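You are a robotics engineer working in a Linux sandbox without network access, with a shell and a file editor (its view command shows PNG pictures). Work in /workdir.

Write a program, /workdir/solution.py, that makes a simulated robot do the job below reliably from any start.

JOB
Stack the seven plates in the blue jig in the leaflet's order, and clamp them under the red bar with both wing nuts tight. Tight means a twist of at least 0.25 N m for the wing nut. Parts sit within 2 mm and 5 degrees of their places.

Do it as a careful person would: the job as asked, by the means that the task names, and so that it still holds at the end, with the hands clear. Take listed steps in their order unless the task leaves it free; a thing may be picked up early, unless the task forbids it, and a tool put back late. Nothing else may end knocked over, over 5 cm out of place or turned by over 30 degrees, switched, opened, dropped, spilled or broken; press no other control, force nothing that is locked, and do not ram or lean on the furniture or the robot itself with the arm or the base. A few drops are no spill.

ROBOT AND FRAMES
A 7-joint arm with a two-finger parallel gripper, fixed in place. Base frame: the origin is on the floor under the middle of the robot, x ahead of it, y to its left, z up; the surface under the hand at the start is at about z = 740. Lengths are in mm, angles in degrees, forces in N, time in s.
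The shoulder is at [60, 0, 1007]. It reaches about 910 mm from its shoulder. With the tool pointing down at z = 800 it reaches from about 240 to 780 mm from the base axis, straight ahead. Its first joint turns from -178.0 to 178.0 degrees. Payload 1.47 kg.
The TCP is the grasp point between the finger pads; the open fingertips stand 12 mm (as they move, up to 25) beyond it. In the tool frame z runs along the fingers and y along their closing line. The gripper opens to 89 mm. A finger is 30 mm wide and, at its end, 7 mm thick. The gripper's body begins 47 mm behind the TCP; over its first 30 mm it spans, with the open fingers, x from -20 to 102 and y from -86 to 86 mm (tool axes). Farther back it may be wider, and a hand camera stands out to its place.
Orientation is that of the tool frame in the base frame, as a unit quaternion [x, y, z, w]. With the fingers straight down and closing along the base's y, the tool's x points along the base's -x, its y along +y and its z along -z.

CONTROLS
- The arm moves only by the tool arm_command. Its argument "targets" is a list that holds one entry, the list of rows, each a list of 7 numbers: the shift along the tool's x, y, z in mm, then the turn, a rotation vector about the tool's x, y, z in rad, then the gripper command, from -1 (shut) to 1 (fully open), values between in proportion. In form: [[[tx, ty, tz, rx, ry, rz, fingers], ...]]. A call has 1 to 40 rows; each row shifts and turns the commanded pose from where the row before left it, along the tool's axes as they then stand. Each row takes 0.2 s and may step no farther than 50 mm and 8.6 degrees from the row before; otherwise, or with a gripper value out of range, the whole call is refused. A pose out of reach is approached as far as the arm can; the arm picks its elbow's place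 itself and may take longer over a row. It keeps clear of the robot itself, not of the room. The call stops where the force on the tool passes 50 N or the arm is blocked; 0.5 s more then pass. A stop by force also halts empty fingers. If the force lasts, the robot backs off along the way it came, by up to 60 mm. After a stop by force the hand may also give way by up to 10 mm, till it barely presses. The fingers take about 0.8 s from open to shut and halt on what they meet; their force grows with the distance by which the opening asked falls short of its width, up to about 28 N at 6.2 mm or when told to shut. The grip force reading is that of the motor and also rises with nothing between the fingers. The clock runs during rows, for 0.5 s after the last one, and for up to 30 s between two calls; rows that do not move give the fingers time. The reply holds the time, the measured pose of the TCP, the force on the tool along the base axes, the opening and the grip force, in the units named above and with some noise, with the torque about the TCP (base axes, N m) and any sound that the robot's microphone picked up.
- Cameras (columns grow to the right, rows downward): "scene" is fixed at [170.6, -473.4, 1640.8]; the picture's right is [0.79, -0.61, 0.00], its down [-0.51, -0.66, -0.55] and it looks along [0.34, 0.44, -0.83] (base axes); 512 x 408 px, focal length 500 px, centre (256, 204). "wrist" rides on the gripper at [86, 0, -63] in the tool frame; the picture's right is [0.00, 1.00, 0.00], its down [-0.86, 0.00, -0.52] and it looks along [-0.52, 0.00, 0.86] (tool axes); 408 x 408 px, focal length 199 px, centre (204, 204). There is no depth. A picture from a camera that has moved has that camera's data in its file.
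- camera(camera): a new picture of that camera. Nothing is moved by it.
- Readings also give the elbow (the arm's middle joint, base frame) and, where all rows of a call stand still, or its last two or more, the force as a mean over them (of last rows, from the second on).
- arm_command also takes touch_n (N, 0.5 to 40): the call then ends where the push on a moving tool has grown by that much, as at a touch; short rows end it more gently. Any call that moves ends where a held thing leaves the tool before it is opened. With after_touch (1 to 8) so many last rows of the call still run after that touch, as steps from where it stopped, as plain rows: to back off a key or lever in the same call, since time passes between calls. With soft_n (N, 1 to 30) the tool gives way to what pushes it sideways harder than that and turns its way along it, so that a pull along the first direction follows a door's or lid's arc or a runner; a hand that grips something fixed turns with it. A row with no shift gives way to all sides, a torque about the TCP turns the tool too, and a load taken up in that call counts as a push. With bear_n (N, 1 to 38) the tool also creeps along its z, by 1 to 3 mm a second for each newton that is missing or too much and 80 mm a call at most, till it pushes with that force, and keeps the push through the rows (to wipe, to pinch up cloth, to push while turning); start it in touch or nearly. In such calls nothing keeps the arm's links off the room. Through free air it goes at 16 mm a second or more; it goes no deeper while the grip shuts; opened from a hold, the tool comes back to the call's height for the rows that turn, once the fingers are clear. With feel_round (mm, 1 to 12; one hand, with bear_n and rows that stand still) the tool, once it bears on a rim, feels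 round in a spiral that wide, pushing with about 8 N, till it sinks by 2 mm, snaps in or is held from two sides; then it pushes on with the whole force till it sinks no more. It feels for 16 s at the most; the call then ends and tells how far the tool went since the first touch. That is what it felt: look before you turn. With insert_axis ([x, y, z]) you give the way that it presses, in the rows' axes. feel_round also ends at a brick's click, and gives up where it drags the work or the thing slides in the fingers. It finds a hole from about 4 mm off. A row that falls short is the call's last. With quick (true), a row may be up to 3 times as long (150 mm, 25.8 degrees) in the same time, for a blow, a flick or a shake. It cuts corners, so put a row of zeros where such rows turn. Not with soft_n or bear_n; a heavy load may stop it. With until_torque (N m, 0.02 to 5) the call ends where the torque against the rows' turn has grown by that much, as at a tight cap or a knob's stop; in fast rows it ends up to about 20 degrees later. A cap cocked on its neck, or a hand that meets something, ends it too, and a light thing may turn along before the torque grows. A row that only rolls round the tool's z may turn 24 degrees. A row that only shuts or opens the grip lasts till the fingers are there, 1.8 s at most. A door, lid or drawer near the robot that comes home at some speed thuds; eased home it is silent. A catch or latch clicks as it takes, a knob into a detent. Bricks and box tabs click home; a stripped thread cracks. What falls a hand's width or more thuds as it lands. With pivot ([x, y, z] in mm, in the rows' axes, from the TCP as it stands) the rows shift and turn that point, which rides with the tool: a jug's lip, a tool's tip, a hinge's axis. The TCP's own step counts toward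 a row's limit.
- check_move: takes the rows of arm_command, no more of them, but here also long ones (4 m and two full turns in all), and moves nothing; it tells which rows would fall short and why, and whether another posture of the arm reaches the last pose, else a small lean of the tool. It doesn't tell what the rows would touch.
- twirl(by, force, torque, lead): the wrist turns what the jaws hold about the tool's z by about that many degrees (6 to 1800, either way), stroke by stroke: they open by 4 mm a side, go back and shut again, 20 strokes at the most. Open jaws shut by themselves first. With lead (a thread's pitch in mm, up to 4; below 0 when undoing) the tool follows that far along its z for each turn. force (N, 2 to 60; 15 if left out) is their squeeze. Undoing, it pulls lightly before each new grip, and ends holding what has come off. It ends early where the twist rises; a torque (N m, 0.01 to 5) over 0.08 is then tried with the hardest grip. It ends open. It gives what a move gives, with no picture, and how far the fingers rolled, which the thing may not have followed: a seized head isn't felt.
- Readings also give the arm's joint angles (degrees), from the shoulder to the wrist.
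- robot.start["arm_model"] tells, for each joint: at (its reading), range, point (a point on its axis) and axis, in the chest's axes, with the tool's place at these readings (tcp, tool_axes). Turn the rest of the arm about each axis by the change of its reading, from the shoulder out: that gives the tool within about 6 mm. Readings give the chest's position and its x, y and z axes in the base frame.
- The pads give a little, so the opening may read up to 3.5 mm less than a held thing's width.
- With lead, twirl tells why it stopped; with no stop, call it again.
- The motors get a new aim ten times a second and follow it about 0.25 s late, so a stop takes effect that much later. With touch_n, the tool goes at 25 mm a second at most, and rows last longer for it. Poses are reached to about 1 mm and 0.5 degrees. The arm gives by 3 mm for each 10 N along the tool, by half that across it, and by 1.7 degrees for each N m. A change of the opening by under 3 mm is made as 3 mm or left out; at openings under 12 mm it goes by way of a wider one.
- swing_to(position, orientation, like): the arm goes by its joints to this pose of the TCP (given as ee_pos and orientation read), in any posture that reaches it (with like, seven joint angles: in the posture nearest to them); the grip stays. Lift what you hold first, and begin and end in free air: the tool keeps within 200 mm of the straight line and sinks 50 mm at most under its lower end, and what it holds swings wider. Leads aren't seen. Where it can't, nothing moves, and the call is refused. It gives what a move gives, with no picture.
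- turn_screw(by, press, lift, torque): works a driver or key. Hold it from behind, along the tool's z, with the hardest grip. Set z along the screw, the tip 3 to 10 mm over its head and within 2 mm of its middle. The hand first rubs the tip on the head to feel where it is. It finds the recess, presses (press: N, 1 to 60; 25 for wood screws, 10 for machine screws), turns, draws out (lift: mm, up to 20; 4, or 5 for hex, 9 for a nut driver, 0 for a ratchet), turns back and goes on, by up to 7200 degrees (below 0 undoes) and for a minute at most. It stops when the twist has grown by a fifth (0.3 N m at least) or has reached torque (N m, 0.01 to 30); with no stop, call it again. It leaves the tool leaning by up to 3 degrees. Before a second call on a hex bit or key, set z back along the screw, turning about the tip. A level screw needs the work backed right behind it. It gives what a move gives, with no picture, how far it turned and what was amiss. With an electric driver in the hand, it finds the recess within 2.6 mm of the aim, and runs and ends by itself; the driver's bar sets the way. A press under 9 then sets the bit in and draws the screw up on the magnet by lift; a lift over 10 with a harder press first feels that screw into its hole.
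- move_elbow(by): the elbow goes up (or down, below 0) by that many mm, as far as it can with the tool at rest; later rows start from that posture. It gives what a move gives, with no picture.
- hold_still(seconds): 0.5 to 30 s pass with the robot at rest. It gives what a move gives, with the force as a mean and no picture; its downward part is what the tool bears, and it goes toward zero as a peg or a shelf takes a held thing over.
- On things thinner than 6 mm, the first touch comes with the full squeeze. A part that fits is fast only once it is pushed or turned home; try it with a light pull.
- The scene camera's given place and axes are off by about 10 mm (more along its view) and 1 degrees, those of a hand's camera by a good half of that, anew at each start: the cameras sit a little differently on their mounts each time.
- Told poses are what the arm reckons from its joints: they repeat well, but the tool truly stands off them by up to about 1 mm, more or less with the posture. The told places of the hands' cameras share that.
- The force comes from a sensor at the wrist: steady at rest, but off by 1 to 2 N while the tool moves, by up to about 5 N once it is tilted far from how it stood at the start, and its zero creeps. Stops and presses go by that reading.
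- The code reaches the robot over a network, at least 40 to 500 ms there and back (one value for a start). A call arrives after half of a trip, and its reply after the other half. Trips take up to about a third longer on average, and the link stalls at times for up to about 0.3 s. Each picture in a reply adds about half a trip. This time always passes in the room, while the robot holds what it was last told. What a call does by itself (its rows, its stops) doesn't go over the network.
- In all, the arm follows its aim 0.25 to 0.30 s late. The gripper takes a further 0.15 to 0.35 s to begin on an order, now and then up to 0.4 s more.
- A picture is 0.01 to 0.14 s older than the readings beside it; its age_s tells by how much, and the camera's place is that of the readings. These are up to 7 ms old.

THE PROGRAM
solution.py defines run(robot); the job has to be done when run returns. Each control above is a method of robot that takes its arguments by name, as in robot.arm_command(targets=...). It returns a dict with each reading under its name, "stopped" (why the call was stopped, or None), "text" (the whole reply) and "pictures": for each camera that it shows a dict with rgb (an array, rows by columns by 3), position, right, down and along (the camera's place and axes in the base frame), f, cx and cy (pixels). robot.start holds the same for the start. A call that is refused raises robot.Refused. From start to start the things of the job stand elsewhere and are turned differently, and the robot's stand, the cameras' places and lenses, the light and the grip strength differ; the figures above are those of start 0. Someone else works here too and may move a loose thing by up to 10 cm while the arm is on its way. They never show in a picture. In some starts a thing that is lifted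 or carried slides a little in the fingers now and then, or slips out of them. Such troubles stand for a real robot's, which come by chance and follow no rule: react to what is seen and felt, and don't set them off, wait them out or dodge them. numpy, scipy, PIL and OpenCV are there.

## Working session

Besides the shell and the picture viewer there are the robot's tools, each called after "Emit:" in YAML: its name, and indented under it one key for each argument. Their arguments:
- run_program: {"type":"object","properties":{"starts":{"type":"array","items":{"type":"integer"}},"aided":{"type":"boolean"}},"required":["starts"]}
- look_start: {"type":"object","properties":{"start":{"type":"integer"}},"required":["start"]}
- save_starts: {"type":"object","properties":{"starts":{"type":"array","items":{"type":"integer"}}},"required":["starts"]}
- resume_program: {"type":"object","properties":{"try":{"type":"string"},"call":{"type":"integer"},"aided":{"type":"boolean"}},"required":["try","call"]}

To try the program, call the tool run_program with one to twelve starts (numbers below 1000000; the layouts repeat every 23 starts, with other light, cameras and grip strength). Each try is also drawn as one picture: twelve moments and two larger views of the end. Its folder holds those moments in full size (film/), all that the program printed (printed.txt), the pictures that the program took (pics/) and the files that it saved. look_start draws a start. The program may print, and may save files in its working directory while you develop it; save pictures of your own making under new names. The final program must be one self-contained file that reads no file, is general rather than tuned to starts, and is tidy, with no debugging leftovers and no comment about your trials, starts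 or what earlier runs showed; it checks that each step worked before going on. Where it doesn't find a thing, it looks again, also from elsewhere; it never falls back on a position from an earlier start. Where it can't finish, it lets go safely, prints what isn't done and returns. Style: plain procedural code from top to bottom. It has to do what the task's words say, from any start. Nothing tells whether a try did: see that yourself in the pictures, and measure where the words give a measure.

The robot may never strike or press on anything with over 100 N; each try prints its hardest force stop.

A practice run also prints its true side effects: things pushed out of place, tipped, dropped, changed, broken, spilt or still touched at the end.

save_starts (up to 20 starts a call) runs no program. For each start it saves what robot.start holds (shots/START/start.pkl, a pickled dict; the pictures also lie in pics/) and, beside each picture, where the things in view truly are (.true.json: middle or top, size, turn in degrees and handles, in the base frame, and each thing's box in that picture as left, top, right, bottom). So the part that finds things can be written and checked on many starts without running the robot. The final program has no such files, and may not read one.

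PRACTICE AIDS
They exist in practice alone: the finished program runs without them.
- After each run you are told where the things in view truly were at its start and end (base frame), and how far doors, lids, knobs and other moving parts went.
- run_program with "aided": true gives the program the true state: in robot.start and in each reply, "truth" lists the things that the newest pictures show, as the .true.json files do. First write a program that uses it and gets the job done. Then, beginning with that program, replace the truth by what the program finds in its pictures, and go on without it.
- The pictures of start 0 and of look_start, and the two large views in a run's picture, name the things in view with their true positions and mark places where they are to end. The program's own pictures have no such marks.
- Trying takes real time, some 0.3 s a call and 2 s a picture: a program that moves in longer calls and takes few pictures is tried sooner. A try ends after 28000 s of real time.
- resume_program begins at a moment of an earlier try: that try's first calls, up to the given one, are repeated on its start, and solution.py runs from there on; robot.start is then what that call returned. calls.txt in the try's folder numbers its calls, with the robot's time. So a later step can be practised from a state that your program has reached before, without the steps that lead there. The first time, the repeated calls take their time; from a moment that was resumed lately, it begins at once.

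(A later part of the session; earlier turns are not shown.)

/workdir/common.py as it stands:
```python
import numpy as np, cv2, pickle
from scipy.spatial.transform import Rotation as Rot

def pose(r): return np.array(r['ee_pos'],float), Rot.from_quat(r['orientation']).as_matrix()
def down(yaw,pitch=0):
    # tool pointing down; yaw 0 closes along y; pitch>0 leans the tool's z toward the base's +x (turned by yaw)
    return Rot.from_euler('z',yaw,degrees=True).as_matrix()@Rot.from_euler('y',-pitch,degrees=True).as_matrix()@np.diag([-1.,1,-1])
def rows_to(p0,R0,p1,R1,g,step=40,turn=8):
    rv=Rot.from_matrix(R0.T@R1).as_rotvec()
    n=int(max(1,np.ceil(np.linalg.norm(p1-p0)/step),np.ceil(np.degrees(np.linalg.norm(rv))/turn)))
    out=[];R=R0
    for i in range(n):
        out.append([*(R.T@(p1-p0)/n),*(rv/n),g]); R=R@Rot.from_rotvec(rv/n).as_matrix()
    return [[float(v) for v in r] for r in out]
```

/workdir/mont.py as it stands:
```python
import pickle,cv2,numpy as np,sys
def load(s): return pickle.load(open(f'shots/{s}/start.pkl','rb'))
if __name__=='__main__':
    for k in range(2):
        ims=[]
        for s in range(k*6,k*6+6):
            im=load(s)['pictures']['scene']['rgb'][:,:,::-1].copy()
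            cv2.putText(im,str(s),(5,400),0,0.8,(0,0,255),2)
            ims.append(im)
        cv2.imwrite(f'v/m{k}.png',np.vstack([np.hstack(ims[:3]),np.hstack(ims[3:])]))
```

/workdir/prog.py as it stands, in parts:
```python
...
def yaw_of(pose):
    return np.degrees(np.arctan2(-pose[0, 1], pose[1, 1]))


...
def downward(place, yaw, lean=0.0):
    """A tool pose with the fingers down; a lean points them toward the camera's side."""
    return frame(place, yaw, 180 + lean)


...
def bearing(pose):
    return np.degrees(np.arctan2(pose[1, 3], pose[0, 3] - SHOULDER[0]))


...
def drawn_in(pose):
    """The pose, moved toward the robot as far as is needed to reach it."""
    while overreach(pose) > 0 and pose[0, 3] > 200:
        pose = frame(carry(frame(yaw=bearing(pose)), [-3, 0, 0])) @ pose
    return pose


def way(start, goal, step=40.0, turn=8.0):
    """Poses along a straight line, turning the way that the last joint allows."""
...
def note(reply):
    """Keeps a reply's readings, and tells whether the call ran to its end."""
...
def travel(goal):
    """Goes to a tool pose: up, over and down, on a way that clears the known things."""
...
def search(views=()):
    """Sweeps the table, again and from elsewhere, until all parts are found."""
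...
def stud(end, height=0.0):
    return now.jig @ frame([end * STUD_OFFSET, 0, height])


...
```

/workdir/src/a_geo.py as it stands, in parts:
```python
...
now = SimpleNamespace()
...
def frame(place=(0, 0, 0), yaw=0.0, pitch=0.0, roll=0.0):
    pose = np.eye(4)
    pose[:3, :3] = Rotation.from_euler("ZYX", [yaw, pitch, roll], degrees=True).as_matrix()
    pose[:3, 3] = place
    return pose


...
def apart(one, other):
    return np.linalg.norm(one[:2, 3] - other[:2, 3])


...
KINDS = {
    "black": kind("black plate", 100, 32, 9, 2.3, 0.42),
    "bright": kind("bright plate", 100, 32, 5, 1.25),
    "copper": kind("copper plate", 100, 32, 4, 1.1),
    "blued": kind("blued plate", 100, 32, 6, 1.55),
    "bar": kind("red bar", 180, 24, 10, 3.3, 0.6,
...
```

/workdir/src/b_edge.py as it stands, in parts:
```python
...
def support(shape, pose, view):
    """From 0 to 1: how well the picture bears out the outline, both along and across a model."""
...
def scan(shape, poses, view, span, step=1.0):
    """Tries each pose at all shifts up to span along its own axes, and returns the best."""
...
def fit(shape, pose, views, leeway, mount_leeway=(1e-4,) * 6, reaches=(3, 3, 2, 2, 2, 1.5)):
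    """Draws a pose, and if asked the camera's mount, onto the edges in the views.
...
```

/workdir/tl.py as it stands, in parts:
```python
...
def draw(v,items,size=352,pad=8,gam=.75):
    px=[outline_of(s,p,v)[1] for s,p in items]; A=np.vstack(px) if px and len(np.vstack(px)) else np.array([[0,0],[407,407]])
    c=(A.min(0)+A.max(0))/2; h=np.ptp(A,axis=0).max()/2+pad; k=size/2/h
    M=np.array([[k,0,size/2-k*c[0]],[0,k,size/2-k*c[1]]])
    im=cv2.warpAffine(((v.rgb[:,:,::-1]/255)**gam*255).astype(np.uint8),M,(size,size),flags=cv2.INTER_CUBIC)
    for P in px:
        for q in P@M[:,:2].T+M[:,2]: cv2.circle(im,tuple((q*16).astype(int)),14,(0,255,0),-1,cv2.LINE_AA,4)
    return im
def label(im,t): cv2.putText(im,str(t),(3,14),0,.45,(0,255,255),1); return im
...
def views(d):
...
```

```bash
cd /workdir && cat src/h_nut.py src/i_run.py src/zdebug.py tl.py sub.py lg.sh raw.sh
```

```text
# ---------------------------------------------------------------- the wing nuts

def stud(end, height=0.0):
    return now.jig @ frame([end * STUD_OFFSET, 0, height])


def turning(end, angle, step, sink=0.0):
    """Tool poses that turn clockwise round a stud."""
    axis = frame(stud(end)[:3, 3])
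    count = 1 + int(abs(angle) / step)
    return [axis @ frame([0, 0, -sink * share], -angle * share) @ np.linalg.inv(axis) @ now.tool
            for share in np.arange(1, count + 1) / count]


def nut_on(end):
    """Looks at the nut on a stud: its height above the table and the yaw of its wings."""
    shape, view = KINDS["nut"].shape, look()
    poses = [stud(end, 83) @ frame(yaw=yaw) for yaw in range(0, 180, 8)]
    pose = fit(shape, scan(shape, poses, view, (1, 1, 11)), [view], (0.3, 0.3, 4, 0.3, 0.3, 8))
    if support(shape, pose, view) < 0.35:
        raise Setback("a wing nut is not on its stud")
    return SimpleNamespace(end=end, height=pose[2, 3] - now.jig[2, 3], yaw=yaw_of(pose))


def start_nut(end):
    """Sets a nut on a stud and turns it until its thread holds."""
    pick("nut")
    if now.load.grasp.width < 30 or now.load.grasp.lean:
        set_aside()
        pick("nut")
    over = downward(stud(end, STUD_HEIGHT + 40)[:3, 3], bearing(stud(end)) - 45)
    travel(over)
    check_hold()
    if tilt_of(now.load.pose) > 6:
        raise Setback("the wing nut has tipped in the fingers")
    over[:3, 3] += stud(end, STUD_HEIGHT + 2)[:3, 3] - (over @ now.load.pose)[:3, 3]
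    settle(over)
    feel(raised(over, -10), 3, 1.0)
    follow(turning(end, 290, 12), bear_n=5)
    height = (now.tool @ now.load.pose)[2, 3] - now.jig[2, 3]
    if height > STUD_HEIGHT - 6:
        move(raised(now.tool, 20), step=4)
        raise Setback("the wing nut does not go onto its stud")
    let_go(54)
    return nut_on(end)


def take_on_stud(nut, across):
    """Grips a nut on its stud across its "wings" or its "hub", with the wrist wound back."""
    width, yaw = (42, nut.yaw + 90) if across == "wings" else (18, nut.yaw)
    place = stud(nut.end, nut.height + 2.5 + tip_of(width))
    tool = downward(place[:3, 3], bearing(place) - 15 - (bearing(place) - 15 - yaw) % 180)
    grip(54)
    if apart(now.tool, tool) > 10:
        move(raised(now.tool, 26), raised(downward(place[:3, 3], yaw_of(now.tool)), 26))
    if not follow(turning(nut.end, wrist_turn(tool) - wrist_turn(now.tool), 22)):
        raise Setback("the fingers met a wing nut")
    for _ in range(3):
        move(tool)
        if apart(now.tool, tool) < 0.7:
            break
    grip(0)
    if abs(now.opening - width) > 4:
        raise Setback("the fingers missed the wing nut")


def run_down(nut):
    """Gives a nut up to half a turn, and tells whether it has met the bar."""
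    take_on_stud(nut, "wings")
    angle = min(180, 345 - wrist_turn(now.tool))
    seated = not follow(turning(nut.end, angle, 16, angle / 360 * 1.25), until_torque=0.13)
    grip(54)
    return seated


def tighten(nut, twist):
    """Turns a seated nut in small steps until it resists with a twist, and tells whether it did."""
    take_on_stud(nut, "hub")
    wait()
    zero, reached = now.torque[2], 0.0
    while reached < twist and wrist_turn(now.tool) < 335:
        follow(turning(nut.end, np.clip((twist - reached) * 30, 5, 10), 5))
        reached = now.torque[2] - zero
    grip(54)
    return reached >= twist


# ---------------------------------------------------------------- the job

def recover():
    """Gets the hand free and empty, and finds the parts anew."""
    if now.load is not None and now.opening > now.load.grasp.width - 5:
        move(drawn_in(raised(now.tool, max(0, 875 - now.tool[2, 3]))), step=10)
        set_aside()
    now.load = None
    search()


def insist(step, *arguments):
    """Tries a step several times."""
    for attempt in range(5):
        try:
            if attempt:
                recover()
            return step(*arguments)
        except Setback as setback:
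            trouble = setback
    raise trouble


def clamp(nuts):
    """Runs both nuts down evenly, so that the bar stays level, and tightens them in turn."""
    loose, i = [0, 1], 1
    for _ in range(50):
        if i not in loose or nuts[i].height < CLAMP_HEIGHT + 1.2:
            i = max(loose, key=lambda k: nuts[k].height)
        if run_down(nuts[i]):
            loose.remove(i)
        nuts[i] = nut_on(nuts[i].end)
        if not loose:
            break
    for twist in (0.35, 0.6):
        for i in (i, 1 - i):
            for _ in range(4):
                tight = tighten(nuts[i], twist)
                nuts[i] = nut_on(nuts[i].end)
                if tight:
                    break


def run(robot):
    now.robot, now.fingers, now.load = robot, 1.0, None
    now.jig, now.leaflet, now.parts, now.rails, now.offsets = None, None, [], [], []
    now.todo = [*LEAFLET_ORDER, "bar", "nut", "nut"]
    note(robot.start)
    try:
        get_ready()
        seat = ANVIL_HEIGHT
        for name in [*LEAFLET_ORDER, "bar"]:
            insist(stack, name, seat)
            now.todo.remove(name)
            seat += KINDS[name].height
        nuts = []
        for end in (1, -1):
            nuts.append(insist(start_nut, end))
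            now.todo.remove("nut")
        clamp(nuts)
    except Setback as setback:
        print(f"Not done: {setback}.")
    move(drawn_in(raised(now.tool, 100)))


# ---- development only
import pickle as _pk, traceback as _tb, time as _time
_log=open('log.txt','w'); _views=[]; _depth=[0]; _t=[0.0]; _truth={}
def _v(T): return np.r_[T[:3,3],yaw_of(T),tilt_of(T)].round(1).tolist()
def _say(*a): print(f'{_t[0]:7.1f}','  '*_depth[0],*a,file=_log,flush=True)
def _short(x):
    if isinstance(x,np.ndarray) and x.shape==(4,4): return _v(x)
    if isinstance(x,SimpleNamespace): return {k:_short(v) for k,v in vars(x).items() if k in('name','pose','tool','lean','twist','width','height','yaw','end','cost','weight')} if not hasattr(x,'rgb') else 'view'
    if isinstance(x,(float,np.floating)): return round(float(x),2)
    if isinstance(x,(list,tuple)): return [_short(y) for y in x] if len(x)<12 else f'[{len(x)}]'
    return x
def _wrap(name,after=None):
    f=globals()[name]
    def g(*a,**k):
        _say('>',name,*_short(a)); _depth[0]+=1
        try: r=f(*a,**k)
        except Setback as e:
            _depth[0]-=1; _say('! '+name,e)
            if not hasattr(e,'said'): e.said=1; print(round(_t[0]),name,e)
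            raise
        _depth[0]-=1; _say('<',name,_short(r),after() if after else ''); return r
    globals()[name]=g
_note=note; _calls=[0]
def note(reply):
    r=_note(reply); _t[0]=reply['time_s']; _calls[0]+=1
    _say('.',_calls[0]-1,_v(now.tool),'F',reply['contact_force'],'T',reply['ft_torque'],'o',reply['opening'],(reply.get('stopped') or '')[:90],*[str(v)[:60] for k,v in reply.items() if 'sound' in k or 'heard' in k or 'felt' in k])
    return r
_digest=digest
def digest(picture,tool,opening):
    _calls[0]+=1
    _views.append((_t[0],picture,tool,opening,now.mount)); _say('* view',len(_views)-1,_v(tool)); return _digest(picture,tool,opening)
_support=support; _last=[0]
def support(*a):
    _last[0]=round(float(_support(*a)),2); return _last[0]
_wrap('find_jig'); _wrap('measure_jig',lambda:(_v(now.jig),now.mount[:3,3].round(2),np.degrees(Rotation.from_matrix(now.mount[:3,:3]).as_rotvec()).round(2),_last))
_wrap('take_stock',lambda:(_v(now.leaflet),[(p.name,_v(p.pose)) for p in now.parts]))
_wrap('check_place',lambda:_last); _wrap('best_grasp'); _wrap('pick',lambda:_short(now.load))
_wrap('check_hold',lambda:(_v(frame(pitch=180)@now.load.pose),_last)); _wrap('nut_on',lambda:_last)
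for _n in ('probe','lower_in','stack','set_aside','start_nut','run_down','tighten','recover','sweep'): _wrap(_n)
_run=run
def run(robot):
    t0=_time.time()
    try: _run(robot)
    except Exception: _say(_tb.format_exc()); print(_tb.format_exc()[-600:])
    _pk.dump(_views,open('views.pkl','wb')); print('end',round(_t[0]),'real',round(_time.time()-t0))
import pickle, numpy as np, cv2
from prog import *
import prog
from zoom import grid
def tool_of(r):
    T=np.eye(4); T[:3,:3]=Rotation.from_quat(r['orientation']).as_matrix(); T[:3,3]=r['ee_pos']; return T
def V(s): 
    v=digest(s[2],tool_of(s[1]),s[1]['opening']); v.tag=s[0]; v.opening=s[1]['opening']; return v
M0=nudge(np.r_[2.25,3.21,-.2,np.radians([.27,-.88,.09])])
def vec(T): return np.r_[T[:3,3],Rotation.from_matrix(T[:3,:3]).as_euler('ZYX',degrees=True)].round(2)
def draw(v,items,size=352,pad=8,gam=.75):
    px=[outline_of(s,p,v)[1] for s,p in items]; A=np.vstack(px) if px and len(np.vstack(px)) else np.array([[0,0],[407,407]])
    c=(A.min(0)+A.max(0))/2; h=np.ptp(A,axis=0).max()/2+pad; k=size/2/h
    M=np.array([[k,0,size/2-k*c[0]],[0,k,size/2-k*c[1]]])
    im=cv2.warpAffine(((v.rgb[:,:,::-1]/255)**gam*255).astype(np.uint8),M,(size,size),flags=cv2.INTER_CUBIC)
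    for P in px:
        for q in P@M[:,:2].T+M[:,2]: cv2.circle(im,tuple((q*16).astype(int)),14,(0,255,0),-1,cv2.LINE_AA,4)
    return im
def label(im,t): cv2.putText(im,str(t),(3,14),0,.45,(0,255,255),1); return im
np.set_printoptions(suppress=True,linewidth=170,precision=2)
def views(d):
    R=pickle.load(open(f'/workdir/runs/{d}/views.pkl','rb')); out=[]
    class L:
        def __len__(s): return len(R)
        def __getitem__(s,i):
            if isinstance(i,slice): return [s[k] for k in range(*i.indices(len(R)))]
            t,p,tool,o,m=R[i]; v=digest(p,tool,o); v.t=t; v.opening=o; v.mount=m; return v
    now.mount=R[-1][4]
    return L()
def mvec(): return np.r_[now.mount[:3,3],np.degrees(Rotation.from_matrix(now.mount[:3,:3]).as_rotvec())].round(2)
def sub(f,a,b):
    f='/workdir/src/'+f; s=open(f).read(); assert s.count(a)>=1,(f,a); open(f,'w').write(s.replace(a,b))
def between(f,a,b,new):
    f='/workdir/src/'+f; s=open(f).read(); i=s.index(a); j=s.index(b,i) if b else len(s); open(f,'w').write(s[:i]+new+s[j:])
#!/bin/bash
# lg.sh dir [from] [to] : high-level log
awk -v a=${2:-0} -v b=${3:-99999} '$1>=a && $1<=b' /workdir/runs/$1/log.txt | grep -v '^ *[0-9.]* *\. ' | grep -v '\* view' | grep -v '> \(best_grasp\|check_\|find_\|measure\|take_stock\|probe\|nut_on\|sweep\)\|< \(sweep\|stack\|lower_in\)' | tr -d "'{}" | tr -s ' ' | cut -c1-${W:-170}
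#!/bin/bash
awk -v a=${2:-0} -v b=${3:-99999} '$1>=a && $1<=b' /workdir/runs/$1/log.txt | tr -d "'{}," | tr -s ' ' | cut -c1-${W:-150}
```

View /workdir/start0/pics/000_scene.png

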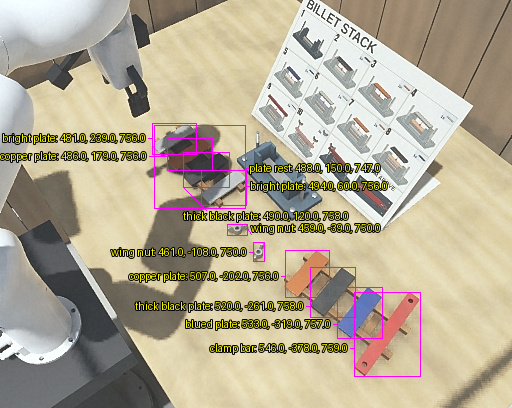

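```bash
cd /workdir && ls runs runs/013_start17 && ./lg.sh 013_start17 560 800; W=170 ./raw.sh 013_start17 700 740
```

```text
runs:
002_start1
004_start0
005_start0
006_start0
007_start0
008_start0
009_start0
010_start23
010_start24
010_start25
010_start26
010_start27
010_start28
010_start29
010_start30
011_start0
012_start0
013_start1
013_start16
013_start17
013_start18
013_start3
013_start8

runs/013_start17:
calls.txt
film
film.png
log.txt
pics
printed.txt
solution.py
views.pkl
 564.8 < run_down False 
 564.8 < nut_on end: -1, height: 80.34, yaw: 100.37 [0.44]
 564.8 > run_down end: -1, height: 80.34, yaw: 100.37
 575.6 < run_down False 
 575.6 < nut_on end: -1, height: 80.69, yaw: 100.44 [0.44]
 575.6 > run_down end: -1, height: 80.69, yaw: 100.44
 587.6 < run_down False 
 587.6 < nut_on end: -1, height: 79.36, yaw: 100.14 [0.47]
 587.6 > run_down end: -1, height: 79.36, yaw: 100.14
 598.3 < run_down False 
 598.3 < nut_on end: -1, height: 78.74, yaw: 99.53 [0.44]
 598.3 > run_down end: -1, height: 78.74, yaw: 99.53
 610.2 < run_down False 
 610.2 < nut_on end: -1, height: 79.1, yaw: 99.47 [0.44]
 610.2 > run_down end: -1, height: 79.1, yaw: 99.47
 620.9 < run_down False 
 620.9 < nut_on end: -1, height: 77.58, yaw: 101.6 [0.38]
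 620.9 > run_down end: -1, height: 77.58, yaw: 101.6
 632.6 < run_down False 
 632.6 < nut_on end: -1, height: 76.63, yaw: 99.01 [0.4]
 632.6 > run_down end: 1, height: 80.45, yaw: 113.32
 645.9 < run_down False 
 645.9 < nut_on end: 1, height: 79.73, yaw: 112.59 [0.47]
 645.9 > run_down end: 1, height: 79.73, yaw: 112.59
 657.1 < run_down False 
 657.1 < nut_on end: 1, height: 79.39, yaw: 111.58 [0.45]
 657.1 > run_down end: 1, height: 79.39, yaw: 111.58
 668.0 < run_down False 
 668.0 < nut_on end: 1, height: 79.59, yaw: 110.91 [0.46]
 668.0 > run_down end: 1, height: 79.59, yaw: 110.91
 679.4 < run_down False 
 679.4 < nut_on end: 1, height: 79.02, yaw: 110.15 [0.44]
 679.4 > run_down end: 1, height: 79.02, yaw: 110.15
 692.5 < run_down False 
 692.5 < nut_on end: 1, height: 78.17, yaw: 109.86 [0.43]
 692.5 > run_down end: 1, height: 78.17, yaw: 109.86
 704.3 < run_down False 
 704.3 < nut_on end: 1, height: 77.09, yaw: 109.51 [0.38]
 704.3 > run_down end: 1, height: 77.09, yaw: 109.51
 715.0 < run_down False 
 715.0 < nut_on end: 1, height: 76.3, yaw: 108.76 [0.43]
 715.0 > run_down end: -1, height: 76.63, yaw: 99.01
 727.7 < run_down False 
 727.7 ! nut_on a wing nut is not on its stud
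 702.4 . 388 [704.7 -13.9 844.7 19.3 0.2] F [5.1 -1.2 0.3] T [-0.01 -0.2 0.04] o 41.7 
 704.3 . 389 [704.7 -13.9 844.6 19.2 0.3] F [0.0 -0.4 0.0] T [0.05 0.0 0.0] o 54.3 
 704.3 < run_down False 
 704.3 > nut_on 1
 704.3 * view 63 [704.5 -13.6 844.6 19.2 0.3]
 704.3 < nut_on end: 1 height: 77.09 yaw: 109.51 [0.38]
 704.3 > run_down end: 1 height: 77.09 yaw: 109.51
 707.4 . 391 [703.0 -14.0 843.8 -160.0 0.1] F [0.0 -0.3 0.4] T [0.04 -0.01 0.0] o 54.3 
 708.6 . 392 [704.7 -13.2 843.8 -160.7 0.2] F [0.2 -0.7 0.3] T [0.1 0.02 0.0] o 54.3 
 710.5 . 393 [704.6 -14.1 843.8 -160.7 0.3] F [0.2 -1.1 0.3] T [0.14 0.04 -0.01] o 41.7 
 713.7 . 394 [705.5 -13.6 843.1 19.1 0.6] F [2.5 -1.7 1.7] T [0.07 0.02 0.03] o 41.7 
 715.0 . 395 [705.0 -13.0 841.8 19.6 0.4] F [0.0 -0.8 0.5] T [0.12 -0.01 0.0] o 54.3 
 715.0 < run_down False 
 715.0 > nut_on 1
 715.0 * view 64 [704.7 -12.5 842.1 19.6 0.0]
 715.0 < nut_on end: 1 height: 76.3 yaw: 108.76 [0.43]
 715.0 > run_down end: -1 height: 76.63 yaw: 99.01
 717.5 . 397 [705.8 -165.5 869.8 19.3 0.4] F [0.3 -0.4 0.6] T [0.06 0.03 0.0] o 54.3 
 720.1 . 398 [703.9 -166.0 870.3 -170.6 0.5] F [0.4 -0.4 0.4] T [0.06 0.05 0.0] o 54.3 
 721.2 . 399 [705.3 -165.2 842.7 -171.3 0.4] F [-0.1 -0.8 0.4] T [0.12 -0.02 0.0] o 54.3 
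 723.2 . 400 [705.5 -165.8 843.8 -171.3 0.4] F [1.8 -2.4 1.4] T [0.11 -0.02 0.02] o 41.7 
 726.3 . 401 [704.7 -166.2 843.1 8.3 0.4] F [2.4 -2.7 1.9] T [-0.14 -0.06 0.03] o 41.7 
 727.7 . 402 [704.3 -164.8 842.1 8.8 0.4] F [0.1 -0.3 0.3] T [0.05 0.0 0.0] o 54.3 
 727.7 < run_down False 
 727.7 > nut_on -1
 727.7 * view 65 [704.2 -164.7 841.9 8.8 0.3]
 727.7 ! nut_on a wing nut is not on its stud
 729.7 . 404 [704.1 -164.9 941.8 8.8 0.6] F [0.1 -0.5 0.3] T [0.07 0.01 0.0] o 54.3 
```

```bash
cd /workdir && cat zoom.py && grep -n "measure_jig" runs/013_start17/log.txt | tail -1 | cut -c1-250 && cat > t20.py <<'E'
from tl import *
import re,ast
out=[]
for d,ids in (('013_start17',(50,58,64,65)),('013_start8',(-12,-8,-3,-1)),('013_start16',(-12,-8,-3,-1))):
    W=views(d)
    l=[x for x in open(f'runs/{d}/log.txt') if '< measure_jig' in x][-1]
    j=ast.literal_eval(re.search(r'\(\[.*?\]',l).group()[1:])
    now.jig=frame(j[:3],j[3])
    for i in ids:
        v=W[i]; end=1 if apart(v.tool,stud(1))<30 else -1
        shape=KINDS['nut'].shape
        poses = [stud(end, 83) @ frame(yaw=yaw) for yaw in range(0, 180, 8)]
        pose = fit(shape, scan(shape, poses, v, (1, 1, 11)), [v], (0.3, 0.3, 4, 0.3, 0.3, 8))
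        out.append(label(draw(v,[(shape,pose)],size=300,pad=14),f'{d[9:]} {i} h{pose[2,3]-740:.1f} s{support(shape,pose,v):.2f}'))
cv2.imwrite('v/a.png',np.vstack([np.hstack(out[i:i+4]) for i in (0,4,8)]))
E
python3 t20.py
```

```text
import pickle,cv2,numpy as np
def crop(rgb,x0,y0,w,h,k=6,gain=1.0,gam=0.7):
    c=rgb[y0:y0+h,x0:x0+w,::-1].astype(np.float32)/255
    c=np.clip(c*gain,0,1)**gam
    c=cv2.resize((c*255).astype(np.uint8),None,fx=k,fy=k,interpolation=cv2.INTER_CUBIC)
    for x in range((x0//20+1)*20,x0+w,20):
        X=int((x-x0+.5)*k); cv2.line(c,(X,0),(X,8),(0,0,255),1); cv2.putText(c,str(x),(X-12,20),0,0.4,(0,0,255),1)
    for y in range((y0//20+1)*20,y0+h,20):
        Y=int((y-y0+.5)*k); cv2.line(c,(0,Y),(8,Y),(0,0,255),1); cv2.putText(c,str(y),(10,Y+4),0,0.4,(0,0,255),1)
    return c
def grid(L,n):
    h=max(i.shape[0] for i in L); w=max(i.shape[1] for i in L)
    L=[np.pad(i,((0,h-i.shape[0]),(0,w-i.shape[1]),(0,0))) for i in L]
    L=L+[L[0]*0]*(-len(L)%n)
    return np.vstack([np.hstack(L[i:i+n]) for i in range(0,len(L),n)])
44:   57.3  < measure_jig True ([704.9, -89.7, 740.0, 90.1, 0.1], array([ -1.51,  -0.67, -15.67]), array([ 0.51,  0.31, -0.84]), [0.68])
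```

View /workdir/v/a.png

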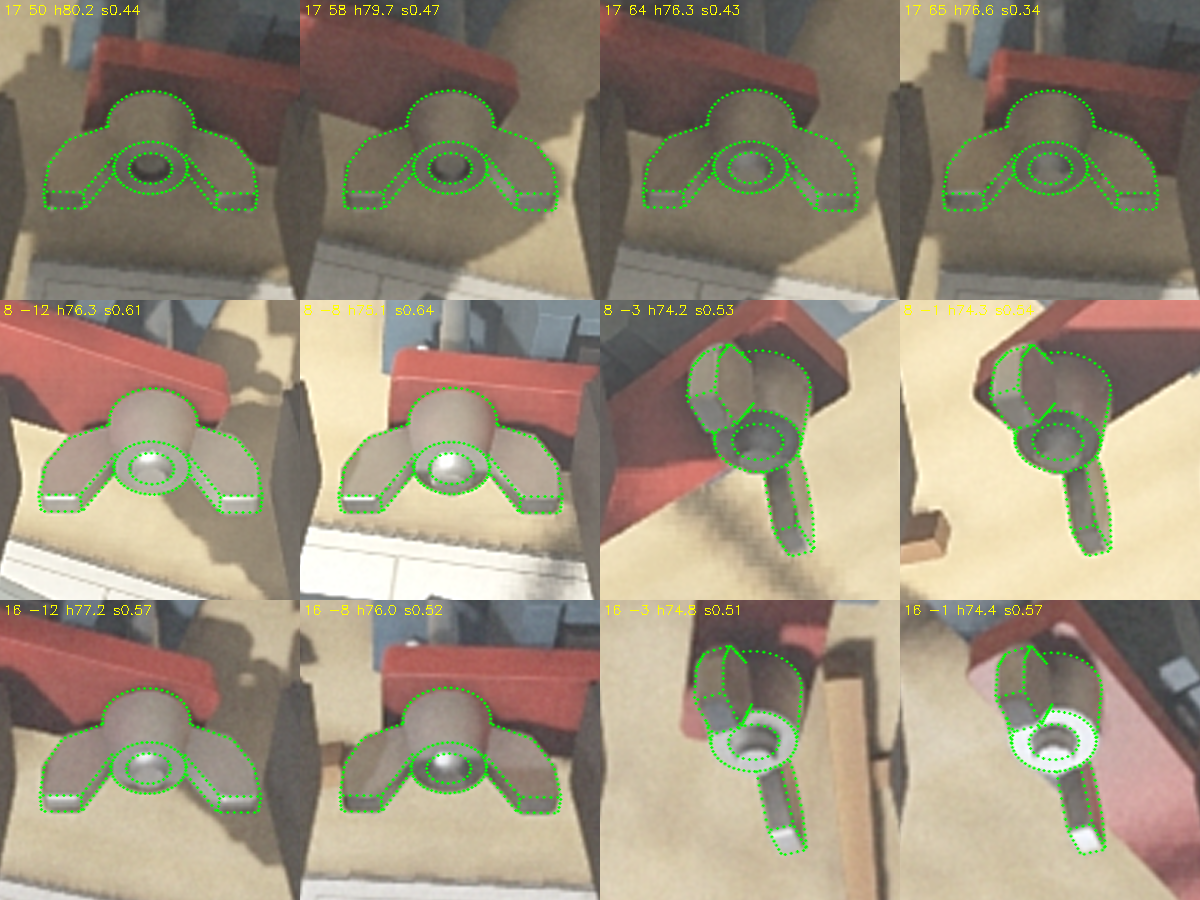

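```bash
cd /workdir && ./lg.sh 013_start1 | head -40 | cut -c1-330; cat runs/013_start1/printed.txt | head -20
```

```text
 24.1 < find_jig [655.9, -36.9, 740.0, 89.7, 0.0] 
 49.9 < measure_jig True ([655.4, -39.8, 740.0, 90.1, 0.0], array([-0.59, -0.23, -9.59]), array([-0.52, 0.67, -0.35]), [0.62])
 49.9 < take_stock False ([808.0, -58.0, 740.0, -0.0, 0.0], [(copper, [716.5, 248.1, 747.9, 166.3, 0.2]), (black, [701.0, 191.5, 754.2, 166.6, 0.0]), (black, [688.2, -315
 85.2 < take_stock False ([810.0, -62.0, 740.0, -0.0, 0.0], [(blued, [698.8, -374.1, 754.0, 10.4, 0.1]), (copper, [677.1, -255.9, 754.2, 10.4, 0.1]), (copper, [715.5, 250
 117.8 < take_stock False ([808.0, -62.0, 740.0, -0.0, 0.0], [(blued, [699.1, -374.0, 754.1, 10.5, 0.1]), (copper, [715.4, 250.1, 754.0, 166.4, 0.1]), (copper, [677.7, -2
 117.8 > stack black 24.0
 117.8 > pick black
 117.8 < best_grasp cost: 0.34, tool: [701.1, 191.4, 778.8, 166.5, 0.1], width: 32, lean: 0, twist: 0.0 
 134.1 < check_place True [0.48]
 134.1 < best_grasp cost: 0.33, tool: [701.1, 191.5, 778.9, 166.5, 0.1], width: 32, lean: 0, twist: 0.0 
 145.6 < pick None name: black, pose: [0.0, 0.0, 24.0, 0.1, 0.1], weight: 1.9
 145.6 > lower_in 24.0 64.4
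 149.6 < check_hold None ([0.6, 0.1, -24.2, 0.1, 0.5], [0.62])
 168.1 < probe 32.6 
 168.1 > stack copper 33.0
 168.1 > pick copper
 168.1 < best_grasp cost: 0.37, tool: [677.7, -255.7, 774.8, -169.5, 0.2], width: 32, lean: 0, twist: 0.0 
 173.2 < check_place True [0.84]
 173.2 < best_grasp cost: 0.37, tool: [678.0, -255.8, 774.6, -169.6, 0.1], width: 32, lean: 0, twist: 0.0 
 187.1 < pick None name: copper, pose: [-0.7, 0.0, 19.4, -180.0, 0.3], weight: 1.3
 187.1 > lower_in 33.0 64.4
 190.6 < check_hold None ([1.1, 0.1, -20.0, -179.9, 0.1], [0.78])
 208.8 < probe 36.8 
 208.8 > stack bright 37.0
 208.8 > pick bright
 208.8 < best_grasp cost: 0.28, tool: [687.1, 133.3, 774.6, 166.4, 0.2], width: 32, lean: 0, twist: 0.0 
 214.5 < check_place True [0.85]
 214.5 < best_grasp cost: 0.28, tool: [687.0, 133.2, 774.9, 166.5, 0.2], width: 32, lean: 0, twist: 0.0 
 224.6 < pick None name: bright, pose: [0.1, 0.0, 20.9, -0.0, 0.1], weight: 0.8
 224.6 > lower_in 37.0 64.4
 228.7 < check_hold None ([0.0, 0.1, -24.1, 0.0, 0.3], [0.77])
 246.6 < probe 41.9 
 246.6 > stack blued 42.0
 246.6 > pick blued
 246.6 < best_grasp cost: 12.46, tool: [693.9, -374.9, 776.6, -169.5, 12.0], width: 32, lean: 12, twist: 0.0 
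 251.9 < check_place True [0.83]
 251.9 < best_grasp cost: 12.46, tool: [694.0, -375.0, 777.0, -169.6, 11.9], width: 32, lean: 12, twist: 0.0 
 265.9 < pick None name: blued, pose: [1.2, 0.0, 22.9, 179.9, 12.0], weight: 1.6
 265.9 > lower_in 42.0 64.4
 269.4 < check_hold None ([-0.1, 0.1, -23.7, -179.8, 12.4], [0.81])
305 pick the fingers missed the bright plate
414 pick the fingers missed the bright plate
519 pick the fingers missed the bright plate
564 pick the fingers missed the bright plate
666 pick the fingers missed the bright plate
Not done: the fingers missed the bright plate.
end 667 real 637
```

```bash
cd /workdir && W=200 ./raw.sh 013_start1 286 306; grep -n "take_stock" runs/013_start1/log.txt | grep '<' | head -3 | tr -d "'" | cut -c1-800; awk '$0 ~ /28[5-9]\.|29[0-9]\./' runs/013_start1/calls.txt | head; python3 - <<'E'
import pickle
s=pickle.load(open('/workdir/shots/1/start.pkl','rb'))
print(s.keys()); print(s['arm_model'])
E
```

```text
 287.6 . 173 [655.9 -39.1 862.7 -90.0 0.2] F [-0.2 0.2 0.0] T [-0.03 -0.03 0.0] o 49.9 
 291.5 . 174 [714.6 284.8 877.8 173.8 7.3] F [0.1 0.7 0.2] T [-0.1 0.02 -0.01] o 49.9 
 291.5 > check_place name: bright pose: [729.6 308.4 754.0 166.5 0.1]
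 291.5 * view 44 [715.1 284.2 878.4 173.8 7.4]
 291.5 < check_place True [0.85]
 291.5 > best_grasp name: bright pose: [729.6 308.2 754.2 166.5 0.2]
 291.5 < best_grasp cost: 8.43 tool: [726.2 309.0 775.6 166.5 7.9] width: 32 lean: 8 twist: 0.0 
 292.5 . 176 [715.9 286.6 869.8 172.9 7.5] F [0.2 0.1 -0.1] T [-0.02 0.02 0.0] o 49.9 
 293.4 . 177 [715.9 288.5 860.3 172.1 7.6] F [0.0 0.4 0.3] T [-0.05 0.0 0.0] o 49.9 
 294.2 . 178 [717.6 288.6 853.1 171.6 7.5] F [0.1 0.6 0.4] T [-0.08 0.02 -0.01] o 49.9 
 295.0 . 179 [717.7 289.6 846.4 171.0 7.7] F [0.2 0.3 0.3] T [-0.04 0.03 0.0] o 49.9 
 295.9 . 180 [718.1 290.6 842.5 170.5 8.2] F [-0.1 0.0 0.1] T [0.0 -0.02 0.0] o 49.9 
 296.7 . 181 [718.5 291.7 837.3 169.9 8.2] F [0.1 0.0 0.1] T [0.0 0.02 0.01] o 49.9 
 297.8 . 182 [718.5 291.8 837.3 169.9 8.2] F [0.0 -0.1 0.0] T [0.01 0.0 0.01] o 49.9 
 302.0 . 183 [721.4 293.1 806.0 167.4 8.5] F [0.3 0.1 0.2] T [-0.01 0.05 0.0] o 49.9 
 303.9 . 184 [721.3 293.2 806.0 167.4 8.6] F [0.3 0.3 0.1] T [-0.03 0.04 0.0] o 0.0 
 305.3 . 185 [721.3 293.2 806.0 167.4 8.6] F [0.3 0.3 0.4] T [-0.04 0.05 0.0] o 50.4 
 305.3 ! pick the fingers missed the bright plate
 305.3 ! stack the fingers missed the bright plate
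 305.3 > recover
 305.3 > sweep 0
46:   49.9  < take_stock False ([808.0, -58.0, 740.0, -0.0, 0.0], [(copper, [716.5, 248.1, 747.9, 166.3, 0.2]), (black, [701.0, 191.5, 754.2, 166.6, 0.0]), (black, [688.2, -315.3, 754.0, 10.7, 0.4]), (bright, [729.3, 308.0, 754.4, 166.5, 0.1]), (bright, [687.1, 133.1, 753.7, 166.5, 0.2]), (bar, [709.9, -433.4, 753.4, 10.4, 0.1]), (nut, [573.9, 28.3, 739.4, 138.9, 0.0])])
70:   85.2  < take_stock False ([810.0, -62.0, 740.0, -0.0, 0.0], [(blued, [698.8, -374.1, 754.0, 10.4, 0.1]), (copper, [677.1, -255.9, 754.2, 10.4, 0.1]), (copper, [715.5, 250.0, 754.1, 166.3, 0.1]), (black, [701.0, 191.5, 754.1, 166.5, 0.1]), (black, [687.9, -315.1, 753.8, 10.4, 0.1]), (bright, [729.4, 308.4, 754.0, 166.5, 0.2]), (bright, [687.1, 133.3, 753.8, 166.4, 0.1]), (bar, [709.7, -433.2, 754.2, 10.4, 0.1]), (nut, [574.2, 28.1, 739.6, 138.7, 0.1])])
90:  117.8  < take_stock False ([808.0, -62.0, 740.0, -0.0, 0.0], [(blued, [699.1, -374.0, 754.1, 10.5, 0.1]), (copper, [715.4, 250.1, 754.0, 166.4, 0.1]), (copper, [677.7, -255.7, 755.0, 10.5, 0.2]), (black, [687.9, -314.9, 754.0, 10.4, 0.1]), (black, [701.2, 191.5, 754.0, 166.5, 0.1]), (bright, [729.6, 308.4, 754.0, 166.5, 0.1]), (bright, [687.1, 133.4, 753.8, 166.4, 0.2]), (bar, [709.9, -433.0, 754.3, 10.4, 0.3]), (nut, [574.1, 28.1, 739.8, 138.9, 0.1])])
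172 285.9 s arm_command
173 287.6 s arm_command
174 291.5 s arm_command
175 291.6 s camera
176 292.5 s arm_command
177 293.4 s arm_command
178 294.2 s arm_command
179 295.0 s arm_command
180 295.9 s arm_command
181 296.7 s arm_command
dict_keys(['stopped', 'text', 'time_s', 'ee_pos', 'orientation', 'contact_force', 'ft_torque', 'opening', 'grip_force', 'joint angles', 'elbow', 'chest position', 'chest axes', 'pictures', 'arm_model'])
{'at': [72.99, -34.32, -34.81, 117.21, -18.79, 91.92, -137.52], 'range': [[-175.0, 175.0], [-116.0, 118.0], [-175.0, 175.0], [-3.0, 181.0], [-175.0, 175.0], [-95.0, 178.0], [-175.0, 175.0]], 'point': [[60.0, 0.0, 0.0], [60.0, 0.0, 0.0], [11.7, -158.0, 242.0], [50.7, -132.7, 266.3], [318.3, 78.3, 351.3], [318.3, 78.3, 351.3], [374.4, 129.6, 254.3]], 'axis': [[0.0, 0.0, 1.0], [-0.9562, 0.2926, 0.0], [-0.165, -0.5391, 0.8259], [-0.6471, 0.6911, 0.3219], [0.7374, 0.6746, 0.034], [-0.675, 0.7378, 0.0], [0.0004, 0.0003, -1.0]], 'slides': [False, False, False, False, False, False, False], 'tcp': [374.5, 129.6, 104.5], 'tool_axes': [[-1.0, 0.0004, -0.0004], [0.0004, 1.0, 0.0003], [0.0004, 0.0003, -1.0]]}
```

```bash
cd /workdir && cat prog.py > solution.py && cat >> solution.py <<'E'

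def run(robot):
    now.robot, now.fingers, now.load = robot, 50/44.45-1, None
    note(robot.start)
    def show(r): print({k:v for k,v in r.items() if k not in ('pictures','chest axes','chest position','arm_model','truth')})
    show(robot.start)
    goal=downward([722,309,817],166.5,8)
    poses=way(now.tool,goal)
    rows=[]
    for before, after in zip([now.tool, *poses], poses):
        step = np.linalg.inv(before) @ after
        rows.append([*step[:3, 3].tolist(), *Rotation.from_matrix(step[:3, :3]).as_rotvec().tolist(), now.fingers])
    print(np.round(rows,2))
    show(robot.check_move(targets=[rows]))
    show(robot.arm_command(targets=[rows]))
E
cat runs/013_start1/calls.txt | sed -n 170,178p; cat reach.py | head -30
```

```text
170 282.5 s arm_command
171 284.7 s arm_command
172 285.9 s arm_command
173 287.6 s arm_command
174 291.5 s arm_command
175 291.6 s camera
176 292.5 s arm_command
177 293.4 s arm_command
178 294.2 s arm_command
from mont import *
from common import *
import json
def things(s):
    T={}
    for c in ('scene','wrist'):
        for t in json.load(open(f'shots/{s}/pics/000_{c}.true.json'))['things']:
            T[(t['name'],tuple(t['centre']))]=t
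    return list(T.values())
def stretch(p,R):
    z=R[:,2]; c=p-246.8*z-np.array([60,0,1007.])
    a=c@z; r=np.linalg.norm(c-a*z)
    return np.hypot(a,r-76)
if __name__=='__main__':
  for s in (0,5,16):
    m=load(s)['arm_model']; P=np.array(m['point'])
    print(np.linalg.norm(P[3]-P[0]),np.linalg.norm(P[4]-P[3]),np.linalg.norm(P[6]-P[5]),np.linalg.norm(np.array(m['tcp'])-P[6]))
  for s in range(23):
    out=[]
    for t in things(s):
        if 'rest' in t['name'] or 'leaf' in t['name']: continue
        p=np.array(t['centre'])+[0,0,15]
        yaw=t['yaw'] if 'nut' not in t['name'] else np.degrees(np.arctan2(p[1],p[0]-60))
        for lean in range(0,70):
            if stretch(p,down(yaw-180,-lean))<640: break
        if lean: out.append(f"{t['name'][:6]}:{lean}(r{np.hypot(p[0]-60,p[1]):.0f},off{yaw-np.degrees(np.arctan2(p[1],p[0]-60)):.0f})")
    print(s,*out)
```

Emit:
resume_program:
  try: "013_start1"
  call: 175

```text
start 1: the program ran to its end; ended at 293 s after 2 calls; force stops 0; side effects: none; picture: runs/014_start1/film.png
truly, at the start (base frame, mm): thick black plate middle [701.0, 191.0, 758.0], turned -14.0 degrees; copper plate middle [677.0, -256.0, 756.0], turned 10.0 degrees; bright plate middle [729.0, 308.0, 756.0], turned -14.0 degrees; blued plate middle [699.0, -374.0, 757.0], turned 10.0 degrees; bright plate middle [687.0, 133.0, 756.0], turned -14.0 degrees; copper plate middle [715.0, 250.0, 756.0], turned -14.0 degrees; thick black plate middle [688.0, -315.0, 758.0], turned 10.0 degrees; clamp bar middle [710.0, -433.0, 759.0], turned 10.0 degrees; wing nut middle [761.0, -7.0, 750.0], turned -128.0 degrees; wing nut middle [574.0, 28.0, 750.0], turned 139.0 degrees
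truly, at the end (base frame, mm): thick black plate middle [655.0, -39.0, 768.0], turned 90.0 degrees; bright plate middle [729.0, 308.0, 756.0], turned -14.0 degrees; blued plate middle [655.0, -39.0, 785.0], turned 90.0 degrees; bright plate middle [655.0, -40.0, 779.0], turned 90.0 degrees; copper plate middle [715.0, 250.0, 756.0], turned -14.0 degrees; thick black plate middle [688.0, -315.0, 758.0], turned 10.0 degrees; clamp bar middle [710.0, -433.0, 759.0], turned 10.0 degrees; wing nut middle [761.0, -7.0, 750.0], turned -128.0 degrees; wing nut middle [574.0, 28.0, 750.0], turned 139.0 degrees; plate rest middle [708.0, 221.0, 747.0], turned -104.0 degrees; leaflet middle [901.0, -60.0, 873.0], turned -91.0 degrees
{'stopped': None, 'text': 'taken', 'time_s': 291.6, 'ee_pos': [715.1, 284.0, 878.4], 'orientation': [0.997, -0.054, 0.064, 0.003], 'contact_force': [0.4, -0.2, 0.1], 'ft_torque': [0.01, 0.03, 0.01], 'opening': 49.9, 'grip_force': 0.1, 'joint angles': [175.3, -78.5, -90.5, 52.4, -86.5, 92.3, 54.0], 'elbow': [351.0, 29.1, 1065.0], 'taken': ''}
[[-1.860e+00 -1.277e+01  3.073e+01 -1.000e-02  1.000e-02  6.000e-02
   1.200e-01]
 [-2.850e+00 -1.289e+01  3.060e+01 -1.000e-02  1.000e-02  6.000e-02
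   1.200e-01]]
{'stopped': None, 'text': 'would fall short: row 1, 2 (row 1: joint 1 at its end (1 is at the shoulder); short by 27.0 mm and 3.0 degrees; another posture of the arm reaches the last pose)', 'would fall short': 'row 1, 2 (row 1: joint 1 at its end (1 is at the shoulder); short by 27.0 mm and 3.0 degrees; another posture of the arm reaches the last pose)'}
{'stopped': None, 'text': "time_s: 292.6\nee_pos: [715.8, 286.2, 872.1]\norientation: [0.996, -0.06, 0.065, 0.002]\ncontact_force: [-0.1, 0.1, 0.3]\nft_torque: [-0.01, -0.01, 0.0]\nopening: 49.9\ngrip_force: 0.1\njoint angles: [175.6, -80.3, -88.1, 52.4, -89.5, 93.0, 54.9]\nelbow: [352.0, 30.0, 1057.9]\nout of reach, approached as far as the arm can: row 1 (row 1: joint 1 at its end (1 is at the shoulder); short by 27.0 mm and 3.0 degrees)\njoints allow a turn about the tool's z of: [120.0, -230.0]\nchest position: [0.0, 0.0, 1006.9]\nchest axes: [[1.0, 0.0, 0.0], [0.0, 1.0, 0.0], [0.0, 0.0, 1.0]]", 'time_s': 292.6, 'ee_pos': [715.8, 286.2, 872.1], 'orientation': [0.996, -0.06, 0.065, 0.002], 'contact_force': [-0.1, 0.1, 0.3], 'ft_torque': [-0.01, -0.01, 0.0], 'opening': 49.9, 'grip_force': 0.1, 'joint angles': [175.6, -80.3, -88.1, 52.4, -89.5, 93.0, 54.9], 'elbow': [352.0, 30.0, 1057.9], 'out of reach, approached as far as the arm can': 'row 1 (row 1: joint 1 at its end (1 is at the shoulder); short by 27.0 mm and 3.0 degrees)', "joints allow a turn about the tool's z of": [120.0, -230.0]}
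```

```bash
cd /workdir && cat prog.py > solution.py && cat >> solution.py <<'E'

_note=note
def note(r):
    now.r=r; return _note(r)
def run(robot):
    now.robot, now.fingers, now.load = robot, 1.0, None
    now.jig, now.leaflet, now.parts, now.rails, now.offsets = None, None, [], [], []
    note(robot.start)
    def show(t): r=now.r; print(t,round(r['time_s']),np.round(r['ee_pos']).astype(int),round(yaw_of(now.tool)),np.round(r['joint angles']).astype(int),np.round(r['elbow']).astype(int),[v for k,v in r.items() if 'reach' in k])
    show('start')
    start = downward([450, now.tool[1, 3] / 2, 1070], -180)
    note(now.robot.swing_to(position=start[:3, 3].tolist(),
                            orientation=Rotation.from_matrix(start[:3, :3]).as_quat().tolist(),
                            like=[float(bearing(start)), -10, 0, 110, 0, 80, 0]))
    show('swung')
    for x,y,lean in ((470,330,15),(470,110,15),(470,-120,15),(470,-350,15),(590,-350,25),(590,-120,25),(590,110,25),(590,330,25)):
        travel(drawn_in(downward([x, y, 950], -180, lean))); show('sweep')
    for k in range(2):
      for x,y,yaw in ((655,-40,-90),(700,190,166),(655,-40,-90),(680,-255,-170),(500,0,180)):
        travel(drawn_in(downward([x, y, 880], yaw))); show('go')
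      if k==0:
        note(robot.move_elbow(by=200)); show('elbow')
E
```

```text
(no output)
```

Emit:
run_program:
  starts: [1]

```text
start 1: the program ran to its end; ended at 60 s after 20 calls; force stops 0; side effects: none; picture: runs/015_start1/film.png
truly, at the start (base frame, mm): thick black plate middle [701.0, 191.0, 758.0], turned -14.0 degrees; copper plate middle [677.0, -256.0, 756.0], turned 10.0 degrees; bright plate middle [729.0, 308.0, 756.0], turned -14.0 degrees; blued plate middle [699.0, -374.0, 757.0], turned 10.0 degrees; bright plate middle [687.0, 133.0, 756.0], turned -14.0 degrees; copper plate middle [715.0, 250.0, 756.0], turned -14.0 degrees; thick black plate middle [688.0, -315.0, 758.0], turned 10.0 degrees; clamp bar middle [710.0, -433.0, 759.0], turned 10.0 degrees; wing nut middle [761.0, -7.0, 750.0], turned -128.0 degrees; wing nut middle [574.0, 28.0, 750.0], turned 139.0 degrees
truly, at the end (base frame, mm): thick black plate middle [701.0, 191.0, 758.0], turned -14.0 degrees; copper plate middle [677.0, -256.0, 756.0], turned 10.0 degrees; bright plate middle [729.0, 308.0, 756.0], turned -14.0 degrees; blued plate middle [699.0, -374.0, 757.0], turned 10.0 degrees; bright plate middle [687.0, 133.0, 756.0], turned -14.0 degrees; copper plate middle [715.0, 250.0, 756.0], turned -14.0 degrees; thick black plate middle [688.0, -315.0, 758.0], turned 10.0 degrees; clamp bar middle [710.0, -433.0, 759.0], turned 10.0 degrees; wing nut middle [761.0, -7.0, 750.0], turned -128.0 degrees; wing nut middle [574.0, 28.0, 750.0], turned 139.0 degrees; plate rest middle [708.0, 221.0, 747.0], turned -104.0 degrees; leaflet middle [901.0, -60.0, 873.0], turned -91.0 degrees; plate rest middle [693.0, -344.0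, 747.0], turned -80.0 degrees
start 0 [ 374  130 1112] 0 [  73  -34  -35  117  -19   92 -138] [  51 -133 1273] []
swung 4 [ 450   65 1070] -180 [  7 -16   2 117   1  80   9] [  29   -2 1303] []
sweep 6 [470 330 950] -180 [ 18   4  24 118 -16  47  52] [ 120   43 1295] []
sweep 9 [469 110 950] 180 [  9 -17   7 142  -3  41  19] [  22    1 1302] []
sweep 11 [ 470 -120  951] 180 [  0 -17 -17 141  -1  41 -16] [  21  -15 1302] []
sweep 14 [ 471 -350  951] -180 [-10   8 -36 115  20  50 -57] [ 138  -44 1291] []
sweep 16 [ 590 -350  950] -180 [-13  22 -28 100  37  45 -60] [ 204  -58 1261] []
sweep 18 [ 590 -119  950] -180 [  9   1 -23 128  14  28 -25] [ 117  -12 1299] []
sweep 20 [592 110 950] 180 [ 21   1  -8 128 -11  27  22] [ 116   13 1299] []
sweep 23 [591 330 950] 180 [ 38  18  -3 105 -21  39  50] [ 170   83 1271] []
go 27 [655 -41 882] -90 [ -8  29   5  92  -3  59 -92] [ 246  -21 1239] []
go 31 [699 191 880] 166 [22 45 -8 66  6 69 27] [ 290   83 1177] []
go 35 [655 -40 881] -90 [ -9  29   6  93  -4  58 -91] [ 245  -24 1239] []
go 39 [ 680 -255  880] -170 [-15  46 -12  65   9  70 -37] [ 295  -76 1173] []
go 42 [499   0 881] -180 [  8   1  -8 131   0  48  -1] [ 117    0 1299] []
elbow 42 [499  -1 881] -180 [  8   1  -8 131   0  48  -1] [ 117    0 1299] ['row 1']
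go 46 [655 -41 880] -90 [ -4  29   1  92  -1  59 -93] [ 248  -14 1237] []
go 50 [700 191 881] 166 [ 25  45 -14  66  11  69  26] [ 287   92 1176] []
go 54 [656 -40 881] -90 [ -5  29   1  93  -1  58 -94] [ 246  -14 1239] []
go 58 [ 680 -255  880] -170 [-13  47 -16  64  13  71 -39] [ 300  -69 1169] []
go 60 [502   1 878] 180 [ 14   2 -14 131   0  48   0] [ 120    2 1299] []
```

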